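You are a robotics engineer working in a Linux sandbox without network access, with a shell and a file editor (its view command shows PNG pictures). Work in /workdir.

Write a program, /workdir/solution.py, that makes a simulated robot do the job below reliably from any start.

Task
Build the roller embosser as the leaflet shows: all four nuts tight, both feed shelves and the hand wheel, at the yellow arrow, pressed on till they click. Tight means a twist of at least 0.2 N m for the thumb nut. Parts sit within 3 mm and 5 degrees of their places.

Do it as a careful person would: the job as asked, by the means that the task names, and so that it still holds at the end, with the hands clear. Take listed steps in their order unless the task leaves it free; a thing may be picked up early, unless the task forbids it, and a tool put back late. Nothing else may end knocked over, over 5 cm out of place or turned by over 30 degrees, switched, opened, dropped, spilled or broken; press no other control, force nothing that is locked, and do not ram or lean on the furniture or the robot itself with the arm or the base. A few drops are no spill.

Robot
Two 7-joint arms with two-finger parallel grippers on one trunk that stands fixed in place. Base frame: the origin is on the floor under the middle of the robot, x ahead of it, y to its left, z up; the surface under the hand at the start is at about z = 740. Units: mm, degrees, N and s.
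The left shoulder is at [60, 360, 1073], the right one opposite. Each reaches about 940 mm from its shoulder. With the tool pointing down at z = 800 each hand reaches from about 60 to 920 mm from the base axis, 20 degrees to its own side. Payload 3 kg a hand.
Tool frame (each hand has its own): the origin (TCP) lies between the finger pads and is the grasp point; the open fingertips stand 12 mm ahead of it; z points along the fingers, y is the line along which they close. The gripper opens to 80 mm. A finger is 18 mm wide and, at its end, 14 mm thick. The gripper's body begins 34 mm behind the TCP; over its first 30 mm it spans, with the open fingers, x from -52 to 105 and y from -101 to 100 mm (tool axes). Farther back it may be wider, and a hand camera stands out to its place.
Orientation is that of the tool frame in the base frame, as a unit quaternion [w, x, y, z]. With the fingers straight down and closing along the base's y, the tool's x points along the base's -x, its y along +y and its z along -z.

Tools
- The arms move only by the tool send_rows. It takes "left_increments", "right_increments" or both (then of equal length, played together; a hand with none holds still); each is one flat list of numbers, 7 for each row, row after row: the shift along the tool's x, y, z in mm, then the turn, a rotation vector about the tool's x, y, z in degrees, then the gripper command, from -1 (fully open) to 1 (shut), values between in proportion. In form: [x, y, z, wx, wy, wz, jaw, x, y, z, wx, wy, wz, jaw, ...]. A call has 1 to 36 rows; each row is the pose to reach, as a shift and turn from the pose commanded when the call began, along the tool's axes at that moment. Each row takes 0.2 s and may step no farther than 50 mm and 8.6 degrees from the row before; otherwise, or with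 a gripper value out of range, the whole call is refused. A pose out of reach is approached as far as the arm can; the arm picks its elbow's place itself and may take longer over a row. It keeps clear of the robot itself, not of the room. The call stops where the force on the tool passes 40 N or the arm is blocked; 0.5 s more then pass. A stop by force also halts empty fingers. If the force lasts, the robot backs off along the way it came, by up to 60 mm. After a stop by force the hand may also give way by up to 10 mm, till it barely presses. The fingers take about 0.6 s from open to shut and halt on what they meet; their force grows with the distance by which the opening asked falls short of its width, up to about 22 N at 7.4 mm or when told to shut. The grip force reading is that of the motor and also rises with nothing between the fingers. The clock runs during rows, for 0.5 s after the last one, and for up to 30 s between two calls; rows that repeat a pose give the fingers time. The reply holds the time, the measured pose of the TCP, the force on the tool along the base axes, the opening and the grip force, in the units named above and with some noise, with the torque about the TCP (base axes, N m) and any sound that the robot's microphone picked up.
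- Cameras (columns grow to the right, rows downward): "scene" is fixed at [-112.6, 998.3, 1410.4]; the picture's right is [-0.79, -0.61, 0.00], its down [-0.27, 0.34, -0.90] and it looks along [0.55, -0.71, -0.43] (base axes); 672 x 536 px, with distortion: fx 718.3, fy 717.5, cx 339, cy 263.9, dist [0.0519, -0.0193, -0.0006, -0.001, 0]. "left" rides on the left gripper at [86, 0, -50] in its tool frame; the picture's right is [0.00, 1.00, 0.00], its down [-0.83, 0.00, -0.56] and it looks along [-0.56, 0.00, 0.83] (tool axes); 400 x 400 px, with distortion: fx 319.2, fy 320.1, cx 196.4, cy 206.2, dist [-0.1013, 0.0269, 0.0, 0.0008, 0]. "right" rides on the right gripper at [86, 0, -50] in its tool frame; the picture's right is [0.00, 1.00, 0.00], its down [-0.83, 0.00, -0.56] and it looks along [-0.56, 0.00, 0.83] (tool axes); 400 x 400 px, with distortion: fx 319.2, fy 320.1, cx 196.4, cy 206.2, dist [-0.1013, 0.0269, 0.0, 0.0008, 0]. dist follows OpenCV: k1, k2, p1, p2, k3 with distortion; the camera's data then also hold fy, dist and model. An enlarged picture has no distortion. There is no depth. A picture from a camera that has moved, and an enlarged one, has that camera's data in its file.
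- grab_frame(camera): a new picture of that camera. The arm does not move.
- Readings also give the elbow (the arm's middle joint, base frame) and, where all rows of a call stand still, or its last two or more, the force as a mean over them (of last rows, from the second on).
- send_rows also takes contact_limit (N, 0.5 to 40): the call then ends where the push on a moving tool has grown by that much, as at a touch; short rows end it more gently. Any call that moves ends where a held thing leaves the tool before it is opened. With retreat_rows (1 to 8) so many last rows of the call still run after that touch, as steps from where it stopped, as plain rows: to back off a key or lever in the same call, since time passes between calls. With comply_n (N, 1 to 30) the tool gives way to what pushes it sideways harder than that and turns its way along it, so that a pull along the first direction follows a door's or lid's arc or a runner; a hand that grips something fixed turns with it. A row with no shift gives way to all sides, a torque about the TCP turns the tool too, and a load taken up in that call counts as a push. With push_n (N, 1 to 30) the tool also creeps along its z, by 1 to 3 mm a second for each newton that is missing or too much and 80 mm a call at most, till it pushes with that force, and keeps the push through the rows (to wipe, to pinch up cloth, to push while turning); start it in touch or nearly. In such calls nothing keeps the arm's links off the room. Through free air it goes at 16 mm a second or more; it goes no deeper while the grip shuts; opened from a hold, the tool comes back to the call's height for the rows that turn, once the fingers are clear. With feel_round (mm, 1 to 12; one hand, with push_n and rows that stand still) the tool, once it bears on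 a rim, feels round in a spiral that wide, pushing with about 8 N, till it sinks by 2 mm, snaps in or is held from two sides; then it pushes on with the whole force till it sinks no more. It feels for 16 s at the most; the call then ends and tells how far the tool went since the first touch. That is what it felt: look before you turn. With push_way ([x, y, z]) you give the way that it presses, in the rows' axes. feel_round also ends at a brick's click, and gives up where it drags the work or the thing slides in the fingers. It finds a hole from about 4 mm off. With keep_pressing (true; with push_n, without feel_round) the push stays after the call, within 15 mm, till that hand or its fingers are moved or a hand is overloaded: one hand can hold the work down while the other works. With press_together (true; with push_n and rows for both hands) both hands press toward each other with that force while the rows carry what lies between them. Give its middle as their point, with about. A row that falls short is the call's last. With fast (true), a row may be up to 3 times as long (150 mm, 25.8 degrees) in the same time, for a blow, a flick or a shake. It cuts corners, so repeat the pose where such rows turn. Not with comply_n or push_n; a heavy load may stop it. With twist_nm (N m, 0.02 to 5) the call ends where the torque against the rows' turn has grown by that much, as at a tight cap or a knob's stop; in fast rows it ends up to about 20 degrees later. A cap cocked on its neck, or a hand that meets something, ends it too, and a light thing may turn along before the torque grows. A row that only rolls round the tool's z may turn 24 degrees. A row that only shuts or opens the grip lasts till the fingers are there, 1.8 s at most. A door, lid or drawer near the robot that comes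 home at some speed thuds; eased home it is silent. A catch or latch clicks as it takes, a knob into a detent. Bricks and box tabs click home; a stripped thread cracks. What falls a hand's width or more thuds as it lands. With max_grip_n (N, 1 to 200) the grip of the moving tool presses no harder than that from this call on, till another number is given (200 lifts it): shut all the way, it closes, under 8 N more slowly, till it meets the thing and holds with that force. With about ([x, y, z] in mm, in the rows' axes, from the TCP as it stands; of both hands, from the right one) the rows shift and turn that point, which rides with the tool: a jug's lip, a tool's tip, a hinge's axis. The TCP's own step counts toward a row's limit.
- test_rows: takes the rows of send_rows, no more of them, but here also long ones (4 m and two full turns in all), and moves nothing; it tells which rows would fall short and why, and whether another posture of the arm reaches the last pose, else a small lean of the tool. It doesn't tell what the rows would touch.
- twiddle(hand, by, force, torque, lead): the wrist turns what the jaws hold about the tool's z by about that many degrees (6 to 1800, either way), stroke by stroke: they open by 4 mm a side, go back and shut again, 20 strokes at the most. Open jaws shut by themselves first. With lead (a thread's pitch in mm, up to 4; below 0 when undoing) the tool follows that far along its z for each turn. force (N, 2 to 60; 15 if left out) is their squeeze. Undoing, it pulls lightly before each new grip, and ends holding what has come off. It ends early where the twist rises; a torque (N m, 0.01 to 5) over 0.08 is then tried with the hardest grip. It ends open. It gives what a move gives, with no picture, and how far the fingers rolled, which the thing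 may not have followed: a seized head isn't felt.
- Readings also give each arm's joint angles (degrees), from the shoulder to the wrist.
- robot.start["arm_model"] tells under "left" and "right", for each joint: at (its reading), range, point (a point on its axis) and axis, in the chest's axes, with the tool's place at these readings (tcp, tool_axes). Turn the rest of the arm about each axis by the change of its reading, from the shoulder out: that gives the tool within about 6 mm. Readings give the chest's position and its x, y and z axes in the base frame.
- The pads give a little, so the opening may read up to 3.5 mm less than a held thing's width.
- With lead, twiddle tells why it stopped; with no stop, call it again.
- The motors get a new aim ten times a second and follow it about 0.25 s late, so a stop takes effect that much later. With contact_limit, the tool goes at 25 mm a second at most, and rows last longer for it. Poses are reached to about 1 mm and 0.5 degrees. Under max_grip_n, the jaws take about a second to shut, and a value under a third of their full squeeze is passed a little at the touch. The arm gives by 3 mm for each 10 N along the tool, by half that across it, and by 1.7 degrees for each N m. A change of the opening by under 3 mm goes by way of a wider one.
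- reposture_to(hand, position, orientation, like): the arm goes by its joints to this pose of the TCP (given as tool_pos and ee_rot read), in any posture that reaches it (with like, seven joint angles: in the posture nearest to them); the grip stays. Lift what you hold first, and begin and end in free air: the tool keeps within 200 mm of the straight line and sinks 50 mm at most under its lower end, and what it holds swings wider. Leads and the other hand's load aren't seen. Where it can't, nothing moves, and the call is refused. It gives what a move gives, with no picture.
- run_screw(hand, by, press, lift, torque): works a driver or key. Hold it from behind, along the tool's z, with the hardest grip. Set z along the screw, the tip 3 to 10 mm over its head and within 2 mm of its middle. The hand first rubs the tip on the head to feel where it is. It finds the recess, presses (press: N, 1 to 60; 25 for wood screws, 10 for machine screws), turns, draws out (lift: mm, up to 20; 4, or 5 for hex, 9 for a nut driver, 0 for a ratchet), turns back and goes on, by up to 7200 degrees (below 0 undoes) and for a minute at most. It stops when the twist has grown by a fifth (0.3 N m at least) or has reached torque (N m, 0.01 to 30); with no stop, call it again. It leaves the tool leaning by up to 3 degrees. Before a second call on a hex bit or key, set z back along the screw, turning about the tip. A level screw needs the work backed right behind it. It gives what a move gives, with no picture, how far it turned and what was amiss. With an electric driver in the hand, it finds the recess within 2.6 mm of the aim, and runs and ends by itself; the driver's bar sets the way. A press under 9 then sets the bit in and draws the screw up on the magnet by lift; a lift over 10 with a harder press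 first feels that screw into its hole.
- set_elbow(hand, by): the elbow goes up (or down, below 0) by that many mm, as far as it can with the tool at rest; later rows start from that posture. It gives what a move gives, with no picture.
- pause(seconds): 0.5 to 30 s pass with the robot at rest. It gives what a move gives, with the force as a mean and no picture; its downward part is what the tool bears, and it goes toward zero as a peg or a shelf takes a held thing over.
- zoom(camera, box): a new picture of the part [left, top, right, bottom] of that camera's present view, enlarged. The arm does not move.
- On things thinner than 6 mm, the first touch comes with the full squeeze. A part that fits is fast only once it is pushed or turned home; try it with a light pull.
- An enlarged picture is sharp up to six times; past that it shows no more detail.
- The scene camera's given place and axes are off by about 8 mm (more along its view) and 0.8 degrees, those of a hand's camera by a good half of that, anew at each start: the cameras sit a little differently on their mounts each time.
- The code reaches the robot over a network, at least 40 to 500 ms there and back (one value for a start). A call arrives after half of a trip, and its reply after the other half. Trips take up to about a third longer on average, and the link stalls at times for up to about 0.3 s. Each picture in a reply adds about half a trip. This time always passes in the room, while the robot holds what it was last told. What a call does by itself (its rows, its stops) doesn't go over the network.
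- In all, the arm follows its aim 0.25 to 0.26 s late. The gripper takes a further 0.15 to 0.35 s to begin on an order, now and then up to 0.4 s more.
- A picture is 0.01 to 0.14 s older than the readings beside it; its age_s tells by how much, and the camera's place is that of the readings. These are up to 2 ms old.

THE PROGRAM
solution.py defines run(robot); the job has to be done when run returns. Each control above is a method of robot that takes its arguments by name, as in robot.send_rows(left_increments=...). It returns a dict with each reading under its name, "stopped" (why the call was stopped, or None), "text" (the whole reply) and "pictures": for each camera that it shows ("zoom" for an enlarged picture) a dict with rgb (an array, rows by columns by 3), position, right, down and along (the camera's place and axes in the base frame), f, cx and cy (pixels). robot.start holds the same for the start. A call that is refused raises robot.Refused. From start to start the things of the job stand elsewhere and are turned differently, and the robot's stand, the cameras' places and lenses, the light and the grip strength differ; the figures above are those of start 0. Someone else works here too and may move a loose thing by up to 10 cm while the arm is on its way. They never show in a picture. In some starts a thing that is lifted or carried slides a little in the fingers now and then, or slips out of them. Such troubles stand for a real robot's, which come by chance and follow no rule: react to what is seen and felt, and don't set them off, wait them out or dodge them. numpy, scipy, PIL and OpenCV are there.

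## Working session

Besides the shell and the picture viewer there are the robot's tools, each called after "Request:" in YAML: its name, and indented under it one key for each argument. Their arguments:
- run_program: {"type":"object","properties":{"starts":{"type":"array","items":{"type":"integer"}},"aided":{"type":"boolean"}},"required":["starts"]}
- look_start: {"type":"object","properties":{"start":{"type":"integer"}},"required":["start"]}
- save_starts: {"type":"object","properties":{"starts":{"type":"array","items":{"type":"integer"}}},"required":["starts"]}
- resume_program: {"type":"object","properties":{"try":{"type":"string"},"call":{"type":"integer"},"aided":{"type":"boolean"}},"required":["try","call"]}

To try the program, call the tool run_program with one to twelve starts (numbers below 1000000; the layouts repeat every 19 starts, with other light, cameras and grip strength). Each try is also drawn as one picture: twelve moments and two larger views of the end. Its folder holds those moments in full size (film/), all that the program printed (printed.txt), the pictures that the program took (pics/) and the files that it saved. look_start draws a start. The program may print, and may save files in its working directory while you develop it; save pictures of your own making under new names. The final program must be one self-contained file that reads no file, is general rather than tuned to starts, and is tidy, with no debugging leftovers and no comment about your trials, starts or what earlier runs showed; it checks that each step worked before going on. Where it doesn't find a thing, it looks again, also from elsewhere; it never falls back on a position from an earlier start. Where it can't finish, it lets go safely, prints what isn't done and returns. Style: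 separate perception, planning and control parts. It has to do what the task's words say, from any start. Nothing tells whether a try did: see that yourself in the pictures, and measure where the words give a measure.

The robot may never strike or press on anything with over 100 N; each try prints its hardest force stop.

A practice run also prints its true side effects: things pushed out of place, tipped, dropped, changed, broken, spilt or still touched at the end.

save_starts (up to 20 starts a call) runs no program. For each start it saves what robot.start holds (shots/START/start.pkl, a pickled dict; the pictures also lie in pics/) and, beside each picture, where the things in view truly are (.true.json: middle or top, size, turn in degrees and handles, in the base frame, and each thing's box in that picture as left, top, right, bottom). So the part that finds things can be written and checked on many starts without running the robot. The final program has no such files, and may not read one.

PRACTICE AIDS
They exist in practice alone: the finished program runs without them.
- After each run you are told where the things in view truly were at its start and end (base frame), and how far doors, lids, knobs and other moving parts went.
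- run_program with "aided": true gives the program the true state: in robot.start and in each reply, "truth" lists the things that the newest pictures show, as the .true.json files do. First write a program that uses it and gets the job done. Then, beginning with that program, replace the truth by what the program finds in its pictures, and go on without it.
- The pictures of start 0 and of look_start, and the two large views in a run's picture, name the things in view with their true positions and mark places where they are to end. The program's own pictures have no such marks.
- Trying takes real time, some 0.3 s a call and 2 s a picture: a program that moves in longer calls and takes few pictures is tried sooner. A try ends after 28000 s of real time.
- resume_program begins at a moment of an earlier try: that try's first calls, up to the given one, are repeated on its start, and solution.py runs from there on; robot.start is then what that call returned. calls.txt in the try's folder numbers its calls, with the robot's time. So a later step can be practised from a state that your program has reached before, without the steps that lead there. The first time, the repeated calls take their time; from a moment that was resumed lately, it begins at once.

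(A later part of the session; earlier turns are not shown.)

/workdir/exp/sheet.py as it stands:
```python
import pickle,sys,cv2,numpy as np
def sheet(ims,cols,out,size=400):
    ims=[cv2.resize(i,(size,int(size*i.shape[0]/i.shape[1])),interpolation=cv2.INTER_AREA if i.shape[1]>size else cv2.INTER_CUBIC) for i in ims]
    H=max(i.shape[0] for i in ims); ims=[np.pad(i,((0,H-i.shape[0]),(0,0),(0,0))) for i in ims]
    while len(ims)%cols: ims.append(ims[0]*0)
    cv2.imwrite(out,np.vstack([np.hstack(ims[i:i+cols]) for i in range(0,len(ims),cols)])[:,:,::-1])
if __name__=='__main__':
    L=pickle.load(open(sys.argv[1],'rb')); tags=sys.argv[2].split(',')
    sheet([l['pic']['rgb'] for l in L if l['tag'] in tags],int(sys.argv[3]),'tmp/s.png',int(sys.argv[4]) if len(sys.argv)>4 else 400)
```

View /workdir/tmp/s1.png

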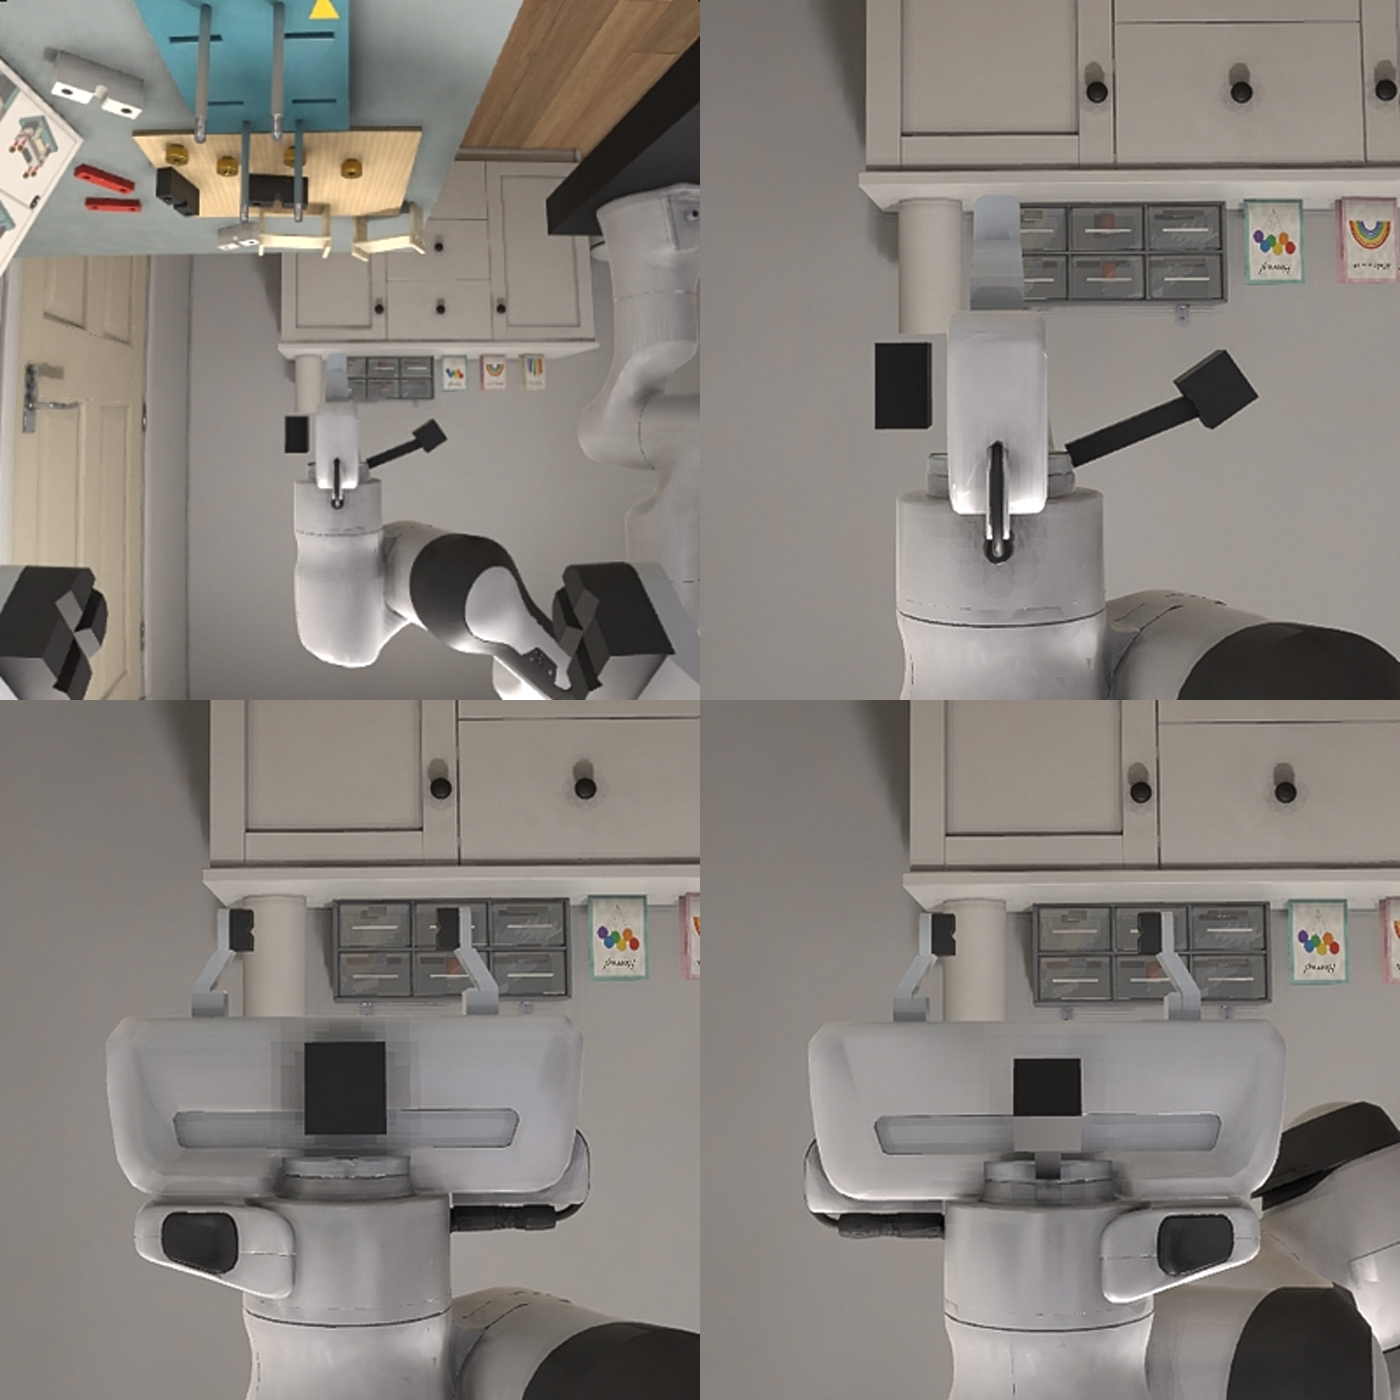

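View /workdir/tmp/s2.png

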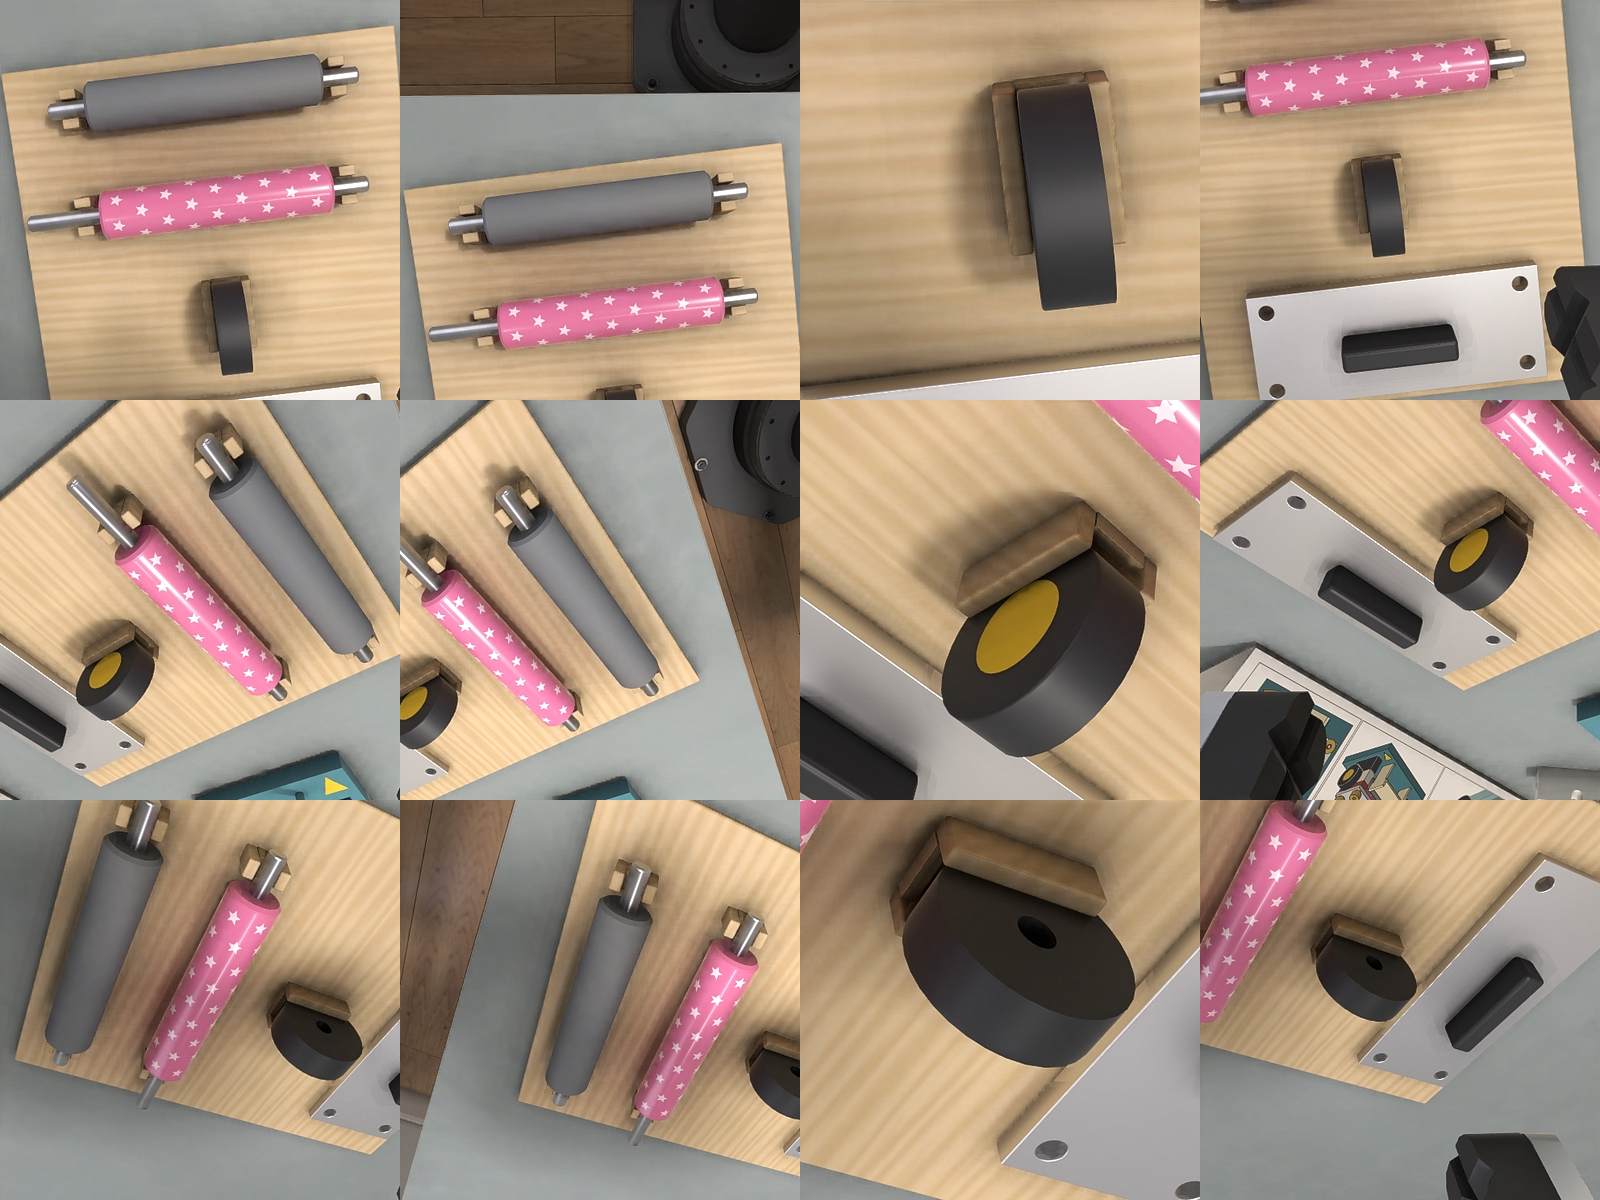

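View /workdir/tmp/s.png

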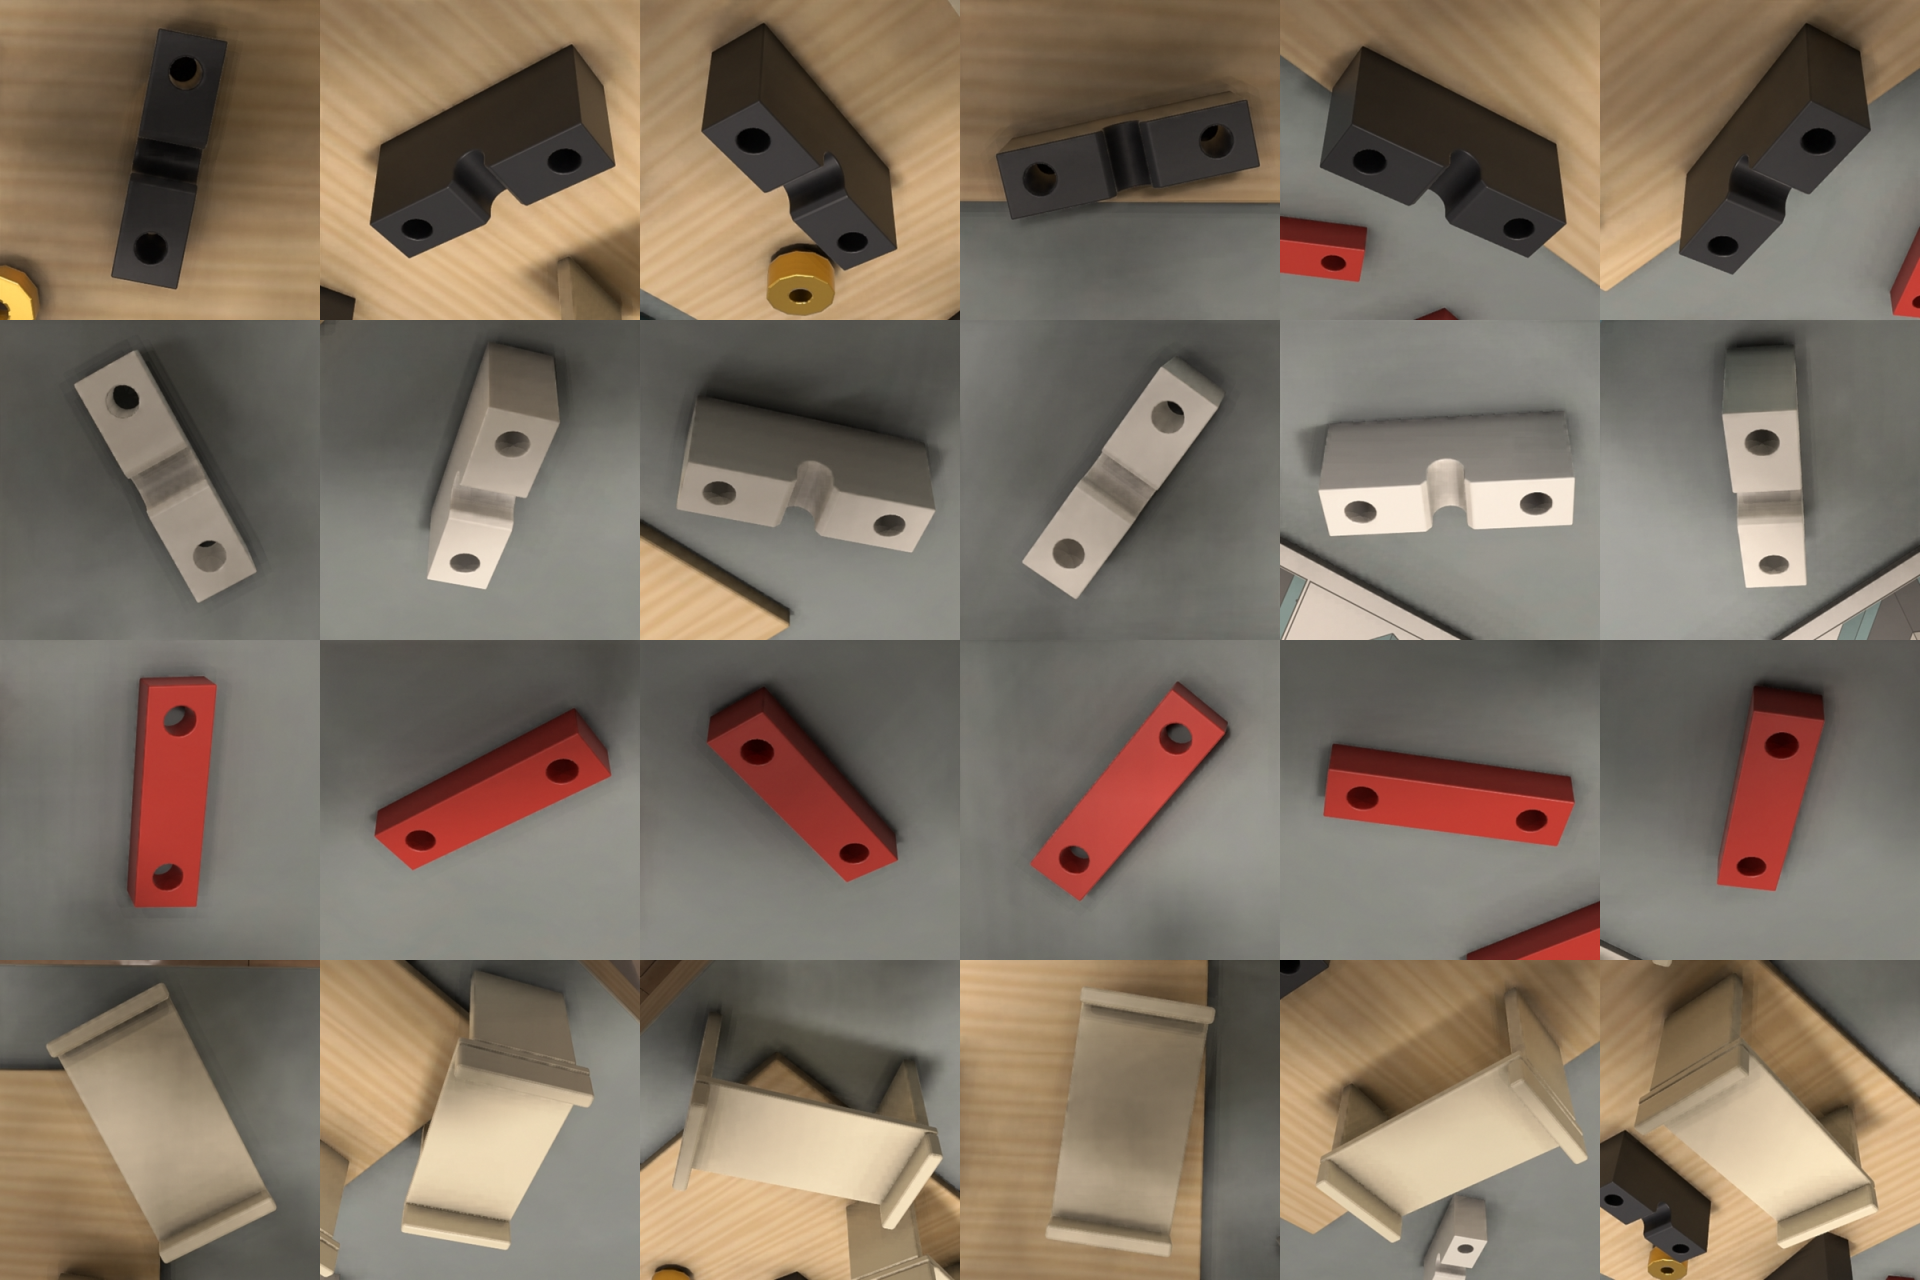

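```bash
cd /workdir; python3 - <<'E'
import sys; sys.path.insert(0,'exp')
from sheet import *
L=pickle.load(open('runs/005_start8/log.pkl','rb'))
B=[l['pic']['rgb'] for l in L if l['tag']=='base']; N=[l['pic']['rgb'] for l in L if l['tag']=='thumb']
sheet(B[:4]+B[8:12]+N[:4],4,'tmp/s.png')
print({k:v for k,v in L[0]['pic'].items() if k!='rgb'}); print(L[0]['read'])
E
```

```text
{'position': array([ 399.6,   14.8, 1049.2]), 'right': array([-4.0e-04,  1.0e+00, -2.3e-03]), 'down': array([0.8273, 0.0016, 0.5616]), 'along': array([ 0.5616, -0.0017, -0.8273]), 'f': 424.3, 'cx': 200.1, 'cy': 200.9, 'age_s': 0.029}
{'stopped': None, 'clock': 3.2, 'left_tool_pos': [449.2, 398.7, 1049.6], 'left_ee_rot': [0.0, 0.0, 1.0, 0.0], 'left_wrist_force': [-0.4, 0.3, -0.3], 'left_torque': [0.01, 0.02, -0.01], 'left_width': 79.9, 'left_grip_force': 0.0, 'left_joint angles': [-0.6, -26.3, -5.0, 148.6, -2.6, 57.6, -3.6], 'left_elbow': [-7.6, 368.0, 1392.8], 'right_tool_pos': [485.3, 13.9, 999.0], 'right_ee_rot': [0.0, 0.0, 1.0, -0.002], 'right_wrist_force': [0.6, 0.1, -0.1], 'right_torque': [0.03, 0.01, -0.02], 'right_width': 80.3, 'right_grip_force': 0.1, 'right_joint angles': [25.2, 8.0, 16.6, 119.8, -3.0, 52.6, 43.5], 'right_elbow': [161.6, -285.6, 1375.1], "right joints allow a turn about the tool's z of": [70.0, -250.0], 'chest position': [-0.1, -0.3, 1072.9], 'chest axes': [[1.0, 0.0, 0.0], [0.0, 1.0, 0.0001], [0.0, -0.0001, 1.0]]}
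```

View /workdir/tmp/s.png

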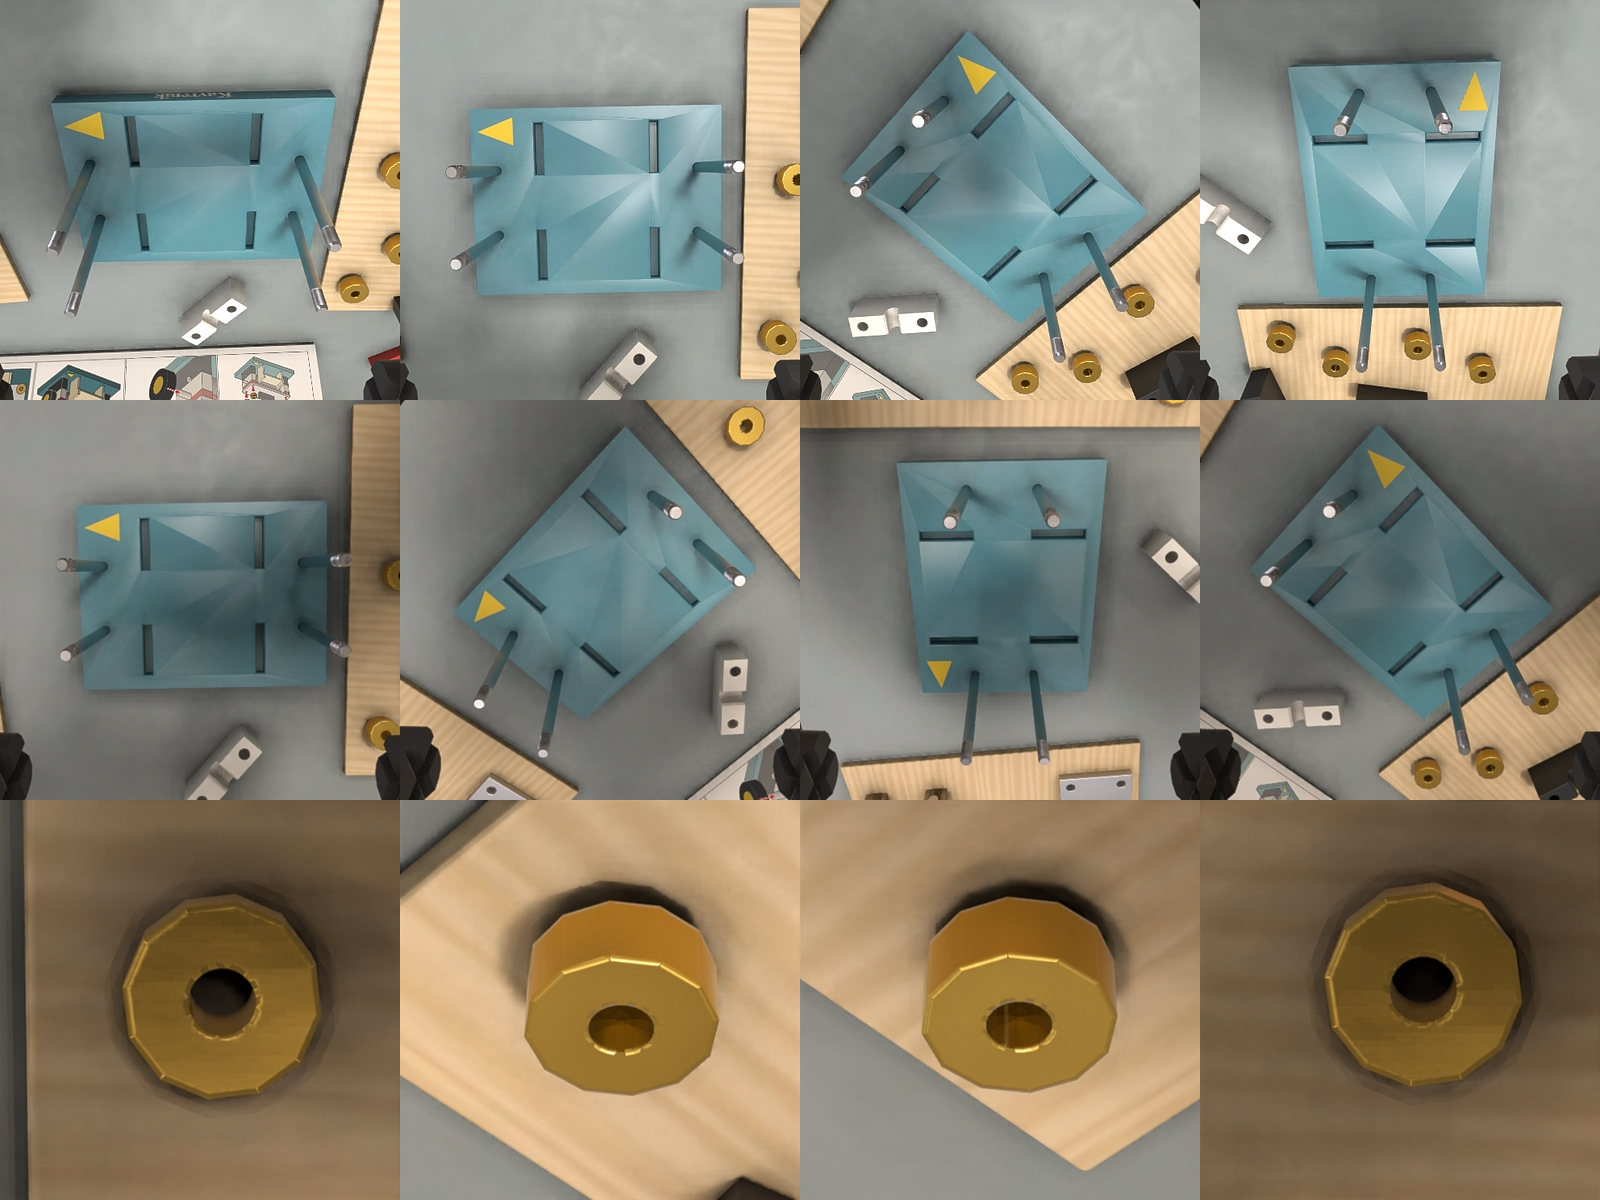

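```bash
cd /workdir; mkdir -p src; cat > src/a_geometry.py <<'E'
import itertools

import cv2
import numpy as np
from scipy.spatial.transform import Rotation

# ======================================================================
# Geometry: rigid poses as 4 x 4 matrices, convex solids, edge models
# ======================================================================

EX, EY, EZ = np.eye(3)


def unit(v):
    v = np.asarray(v, float)
    return v / np.maximum(np.linalg.norm(v, axis=-1, keepdims=True), 1e-12)


def turn(axis, degrees):
    return Rotation.from_rotvec(unit(axis) * np.radians(degrees)).as_matrix()


def rotvec(R):
    return Rotation.from_matrix(R).as_rotvec(degrees=True)


def pose(p=(0, 0, 0), R=None):
    T = np.eye(4)
    T[:3, 3] = p
    if R is not None:
        T[:3, :3] = R
    return T


def inverse(T):
    return pose(-T[:3, :3].T @ T[:3, 3], T[:3, :3].T)


def apply(T, points):
    return np.asarray(points, float) @ T[:3, :3].T + T[:3, 3]


def shifted(T, d):
    return pose(T[:3, 3] + d, T[:3, :3])


def nudged(T, x):
    """T shifted by x[:3] (mm) and turned about its own origin by x[3:] (radians)."""
    return pose(T[:3, 3] + x[:3], Rotation.from_rotvec(x[3:]).as_matrix() @ T[:3, :3])


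def offset(A, B):
    """The six numbers by which A is nudged to give B."""
    return np.r_[B[:3, 3] - A[:3, 3], np.radians(rotvec(B[:3, :3] @ A[:3, :3].T))]


def gap(A, B):
    """Distance (mm) and angle (degrees) between two poses."""
    x = offset(A, B)
    return np.linalg.norm(x[:3]), np.degrees(np.linalg.norm(x[3:]))


def between(A, B, share):
    return nudged(A, offset(A, B) * share)


def angle(a, b):
    return np.degrees(np.arccos(np.clip(unit(a) @ unit(b), -1, 1)))


def swing(a, b):
    """The smallest rotation that takes direction a to direction b."""
    axis = np.cross(a, b)
    if np.linalg.norm(axis) < 1e-9:
        axis = np.cross(a, EX if abs(unit(a)[0]) < 0.9 else EY)
    return turn(axis, angle(a, b))


def heading(v):
    return np.degrees(np.arctan2(v[1], v[0]))


class Solid:
    """A convex body: corner points, and faces as normals . p <= limits."""

    def __init__(self, corners, normals):
        self.corners = np.asarray(corners, float)
        self.normals = np.asarray(normals, float)
        self.limits = (self.corners @ self.normals.T).max(0)
        self.middle = self.corners.mean(0)
        self.radius = np.linalg.norm(self.corners - self.middle, axis=1).max()

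    def moved(self, T):
        return Solid(apply(T, self.corners), self.normals @ T[:3, :3].T)

    def distance(self, points):
        """A lower bound of the distance from the body, negative inside."""
        return (points @ self.normals.T - self.limits).max(-1)

    def hides(self, eye, points, skin=0.25):
        room = self.limits - skin - self.normals @ eye
        slope = (points - eye) @ self.normals.T
        t = room / np.where(np.abs(slope) < 1e-9, 1e-9, slope)
        enter = np.where(slope < 0, t, 0).max(1)
        leave = np.where(slope >= 0, t, 1).min(1)
        return enter < np.minimum(leave, 1)


def box(x, y, z):
    return Solid(list(itertools.product(x, y, z)), np.vstack([np.eye(3), -np.eye(3)]))


def ring(centre, axis, radius, sides, phase=0.0):
    a = np.radians(phase + np.arange(sides) * 360 / sides)
    u, v = np.roll(axis, 1), np.roll(axis, 2)
    return np.asarray(centre, float) + radius * (np.outer(np.cos(a), u) + np.outer(np.sin(a), v))


def prism(centre, axis, radius, span, sides=16):
    corners = np.vstack([ring(centre + axis * s, axis, radius, sides) for s in span])
    return Solid(corners, np.vstack([ring((0, 0, 0), axis, 1, sides, 180 / sides), axis, -axis]))


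class Shape:
    """A part as convex solids plus the edges that show in a picture."""

    def __init__(self, pitch):
        self.pitch = pitch
        self.solids, self.tubes = [], []
        self.points, self.tangents = np.zeros((0, 3)), np.zeros((0, 3))

    def _add(self, points, tangents):
        self.points = np.vstack([self.points, points])
        self.tangents = np.vstack([self.tangents, np.broadcast_to(unit(tangents), points.shape)])

    def line(self, a, b):
        a, b = np.asarray(a, float), np.asarray(b, float)
        n = max(1, int(round(np.linalg.norm(b - a) / self.pitch)))
        self._add(a + np.outer((np.arange(n) + 0.5) / n, b - a), b - a)

    def outline(self, corners, closed=True):
        for i in range(len(corners) - (not closed)):
            self.line(corners[i], corners[(i + 1) % len(corners)])

    def circle(self, centre, axis, radius):
        points = ring(centre, axis, radius, max(16, int(round(6.28 * radius / self.pitch))))
        self._add(points, np.cross(axis, points - centre))

    def block(self, x, y, z):
        solid = box(x, y, z)
        self.solids.append(solid)
        for a, b in itertools.combinations(solid.corners, 2):
            if np.count_nonzero(a - b) == 1:
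                self.line(a, b)

    def cylinder(self, centre, axis, radius, span, rims=(0, 1)):
        centre = np.asarray(centre, float)
        self.solids.append(prism(centre, axis, radius, span))
        n = max(2, int(round((span[1] - span[0]) / self.pitch)))
        along = span[0] + (np.arange(n) + 0.5) / n * (span[1] - span[0])
        self.tubes.append((centre + np.outer(along, axis), axis, radius))
        for end in rims:
            self.circle(centre + axis * span[end], axis, radius)

    def edges(self, eye):
        """Edge points and tangents, with the outlines of cylinders as seen from eye."""
        points, tangents = [self.points], [self.tangents]
        for spine, axis, radius in self.tubes:
            out = eye - spine[0]
            out = out - axis * (out @ axis)
            c = min(radius / max(np.linalg.norm(out), 1e-9), 1.0)
            for side in (1, -1):
                rim = unit(out) * c + side * np.cross(axis, unit(out)) * np.sqrt(1 - c * c)
                points.append(spine + radius * rim)
                tangents.append(np.broadcast_to(axis, spine.shape))
        return np.vstack(points), np.vstack(tangents)

    def visible_edges(self, eye):
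        points, tangents = self.edges(eye)
        seen = np.ones(len(points), bool)
        for solid in self.solids:
            seen[seen] = ~solid.hides(eye, points[seen])
        return points[seen], tangents[seen]
E
cat > exp/fit0.py <<'E'
import sys,pickle; sys.path.insert(0,'/workdir/src'); sys.path.insert(0,'/workdir/exp')
from a_geometry import *
from sheet import sheet
class V:
    def __init__(s,pic,hand=None):
        s.rgb=pic['rgb']; s.T0=pose(pic['position'],Rotation.from_matrix(np.c_[pic['right'],pic['down'],pic['along']]).as_matrix()); s.f=pic['f']; s.c=np.array([pic['cx'],pic['cy']]); s.hand=hand
        im=cv2.GaussianBlur(s.rgb.astype(np.float32),(0,0),0.8)
        s.gx=cv2.Sobel(im,-1,1,0)/8; s.gy=cv2.Sobel(im,-1,0,1)/8
    def proj(s,T,P):
        q=apply(inverse(T),P); return q[:,:2]/q[:,2:]*s.f+s.c
    def search(s,u,n,r,sig):
        t=np.arange(-r,r+.01,.5); X=(u[:,None]+t[None,:,None]*n[:,None]).astype(np.float32)
        gx=cv2.remap(s.gx,X[...,0],X[...,1],cv2.INTER_LINEAR); gy=cv2.remap(s.gy,X[...,0],X[...,1],cv2.INTER_LINEAR)
        gn=np.linalg.norm(gx*n[:,0,None,None]+gy*n[:,1,None,None],axis=2); gt=np.linalg.norm(-gx*n[:,1,None,None]+gy*n[:,0,None,None],axis=2)
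        pk=np.zeros_like(gn,bool); pk[:,1:-1]=(gn[:,1:-1]>=gn[:,:-2])&(gn[:,1:-1]>gn[:,2:]); pk&=gn>2*gt
        sc=pk*(gn/(gn+6))*np.exp(-t**2/2/sig**2); k=sc.argmax(1).clip(1,len(t)-2); i=np.arange(len(u))
        a,b,c=gn[i,k-1],gn[i,k],gn[i,k+1]; d=(a-c)/np.minimum(2*(a+c-2*b),-1e-6)
        return t[k]+.5*d.clip(-1,1),(sc[i,k]>0)*(b*b/(b*b+16))
def bundle(make,shape,free,obs,poses,mounts,free_mount=False,flat=(),sigs=(12,8,5,4,3,2,2,1.5,1.5,1.5),verbose=True):
    """obs: list of (view, pose index)."""
    shape=dict(shape); hands=list(mounts)
    for sig in sigs:
        S=make(shape); dS=[]
        for k in free: q=dict(shape); q[k]+=1e-4; dS.append(make(q))
        nP=len(free)+6*len(poses)+6*len(hands); H=np.eye(nP)*1e-3; g=np.zeros(nP); allr=[]
        for v,j in obs:
            C=v.T0@mounts[v.hand]; X=poses[j]; eye=apply(inverse(X),C[:3,3])
            P,Tn=S.edges(eye); ok=np.ones(len(P),bool)
            for so in S.solids: ok&=~so.hides(eye,P)
            u=v.proj(C,apply(X,P)); ok&=(u>3).all(1)&(u<396).all(1)
            P,Tn,u=P[ok],Tn[ok],u[ok]; t=unit(v.proj(C,apply(X,P+.01*Tn))-u); n=np.c_[-t[:,1],t[:,0]]
            r,w=v.search(u,n,max(3,2*sig),sig); w=w/(1+(r/(sig/2))**2); J=np.zeros((len(P),nP))
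            for i,s2 in enumerate(dS):
                P2=s2.edges(eye)[0]
                if len(P2)==len(ok): J[:,i]=((v.proj(C,apply(X,P2[ok]))-u)*n).sum(1)/1e-4
            for i in range(6):
                e=np.zeros(6); e[i]=1e-5
                if not(j in flat and i in(3,4)): J[:,len(free)+6*j+i]=((v.proj(C,apply(nudged(X,e),P))-u)*n).sum(1)/1e-5
                if free_mount: J[:,len(free)+6*len(poses)+6*hands.index(v.hand)+i]=((v.proj(v.T0@nudged(mounts[v.hand],e),apply(X,P))-u)*n).sum(1)/1e-5
            H+=J.T@(J*w[:,None]); g+=J.T@(w*r); allr.append((r,w)); v.dbg=(u,n,r,w)
        x=np.linalg.solve(H,g)
        for i,k in enumerate(free): shape[k]+=np.clip(x[i],-1,1)
        for j in range(len(poses)): poses[j]=nudged(poses[j],x[len(free)+6*j:][:6])
        for i,h in enumerate(hands): mounts[h]=nudged(mounts[h],x[len(free)+6*len(poses)+6*i:][:6])
    if verbose:
        print('rms',np.round([np.sqrt((w*r*r).sum()/w.sum()) for r,w in allr],2),'w',np.round([w.mean() for r,w in allr],2))
        print({k:round(float(shape[k]),2) for k in free})
        for X in poses: print(X[:3,3].round(2),rotvec(X[:3,:3]).round(2))
    return shape
def draw(v,z=2):
    im=cv2.resize(v.rgb,None,fx=z,fy=z,interpolation=cv2.INTER_CUBIC); u,n,r,w=v.dbg
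    for p,ww in zip(u,w): cv2.circle(im,tuple(int(round(((x+.5)*z-.5)*8)) for x in p),8,(0,255,0) if ww>.3 else (255,0,0),-1,cv2.LINE_AA,3)
    return im
E
cat > exp/m_base.py <<'E'
from fit0 import *
L=pickle.load(open('/workdir/runs/005_start8/log.pkl','rb'))
def make(p):
    s=Shape(3.0); s.block((-100,100),(-75,75),(0,p['h']))
    for a in(1,-1):
        for b in(1,-1):
            s.outline([(a*p['sx0'],b*p['sy0'],p['h']),(a*p['sx1'],b*p['sy0'],p['h']),(a*p['sx1'],b*p['sy1'],p['h']),(a*p['sx0'],b*p['sy1'],p['h'])])
            s.cylinder((a*p['px'],b*p['py'],0),EZ,p['pr'],(p['h'],p['ph']-4),rims=())
            s.circle(np.array((a*p['px'],b*p['py'],p['ph'])),EZ,p['tr'])
    s.outline([(p['ax0'],p['ay0'],p['h']+p['az']),(p['ax0'],p['ay1'],p['h']+p['az']),(p['ax1'],(p['ay0']+p['ay1'])/2,p['h']+p['az'])])
    return s
sh=dict(h=15,sx0=42.5,sx1=49.7,sy0=26.2,sy1=68,px=80,py=26,pr=4,ph=121,tr=3,ax0=66,ax1=92,ay0=-42,ay1=-64,az=0.1)
vs=[V(l['pic'],l['hand']) for l in L if l['tag']=='base']
M={'left':np.eye(4),'right':np.eye(4)}; X=[pose((585,14,740),turn(EZ,-89))]
bundle(make,sh,[],[(v,0) for v in vs],X,M,True,sigs=(12,12,8,8,6,5,4))
sh=bundle(make,sh,list(sh),[(v,0) for v in vs],X,M,True,sigs=(4,4,3,3,2,2,2,1.5,1.5,1.5,1.5))
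for h in M: print(h,M[h][:3,3].round(2),rotvec(M[h][:3,:3]).round(2))
pickle.dump(M,open('/workdir/tmp/M8.pkl','wb'))
sheet([draw(v) for v in (vs[0],vs[2],vs[5],vs[10])],2,'/workdir/tmp/s.png',700)
for v in vs:
    Y=[X[0].copy()]; bundle(make,sh,[],[(v,0)],Y,M,sigs=(2,1.5,1.5),verbose=False,flat=(0,)); print(v.hand,(Y[0][:3,3]-X[0][:3,3]).round(2),rotvec(Y[0][:3,:3]@X[0][:3,:3].T).round(2))
E
cd exp; time python3 m_base.py
```

```text
rms [0.77 0.66 0.66 1.19 0.85 0.77 0.85 0.72 0.77 0.77 1.03 0.92 0.75 0.88] w [0.77 0.81 0.82 0.69 0.77 0.78 0.78 0.77 0.74 0.8  0.7  0.73 0.78 0.75]
{}
[584.64  13.25 741.27] [ -0.15  -0.   -89.06]
rms [0.38 0.27 0.32 0.62 0.4  0.28 0.26 0.28 0.33 0.57 0.69 0.61 0.27 0.27] w [0.71 0.82 0.78 0.52 0.72 0.77 0.83 0.76 0.71 0.58 0.48 0.53 0.77 0.79]
{'h': 16.26, 'sx0': 41.99, 'sx1': 49.89, 'sy0': 22.03, 'sy1': 63.99, 'px': 80.05, 'py': 25.97, 'pr': 3.88, 'ph': 119.51, 'tr': 2.95, 'ax0': 65.93, 'ax1': 94.32, 'ay0': -46.04, 'ay1': -68.24, 'az': 0.65}
[584.91  13.39 740.88] [-9.000e-02 -1.000e-02 -8.907e+01]
left [-0.37  2.96  4.38] [-0.06 -0.05 -0.25]
right [ 2.37 -3.07  5.93] [-0.21  0.18  0.35]
right [-0.18  0.31  0.11] [ 0.   -0.    0.01]
right [ 0.02 -0.07 -0.52] [0.   0.   0.02]
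right [0.21 0.12 0.13] [-0.   -0.   -0.01]
right [0.42 0.46 0.4 ] [ 0.    0.   -0.03]
right [-0.21  0.41  0.36] [-0.   -0.    0.03]
right [-0.08  0.07  0.01] [0.   0.   0.03]
right [-0.01 -0.08 -0.19] [ 0.   -0.   -0.04]
left [-0.07 -0.06  0.01] [ 0.    0.   -0.01]
left [-0.14 -0.2  -0.24] [ 0.  0. -0.]
left [ 0.24 -0.66  0.31] [ 0.   -0.    0.04]
left [ 0.22 -1.03  0.64] [ 0.    0.   -0.03]
left [-0.81 -0.14  0.04] [ 0.   -0.   -0.04]
left [-0.   -0.01 -0.09] [0.   0.   0.03]
left [ 0.01  0.05 -0.19] [ 0.   -0.   -0.04]
real	0m8.010s
user	0m7.538s
sys	0m0.425s
```

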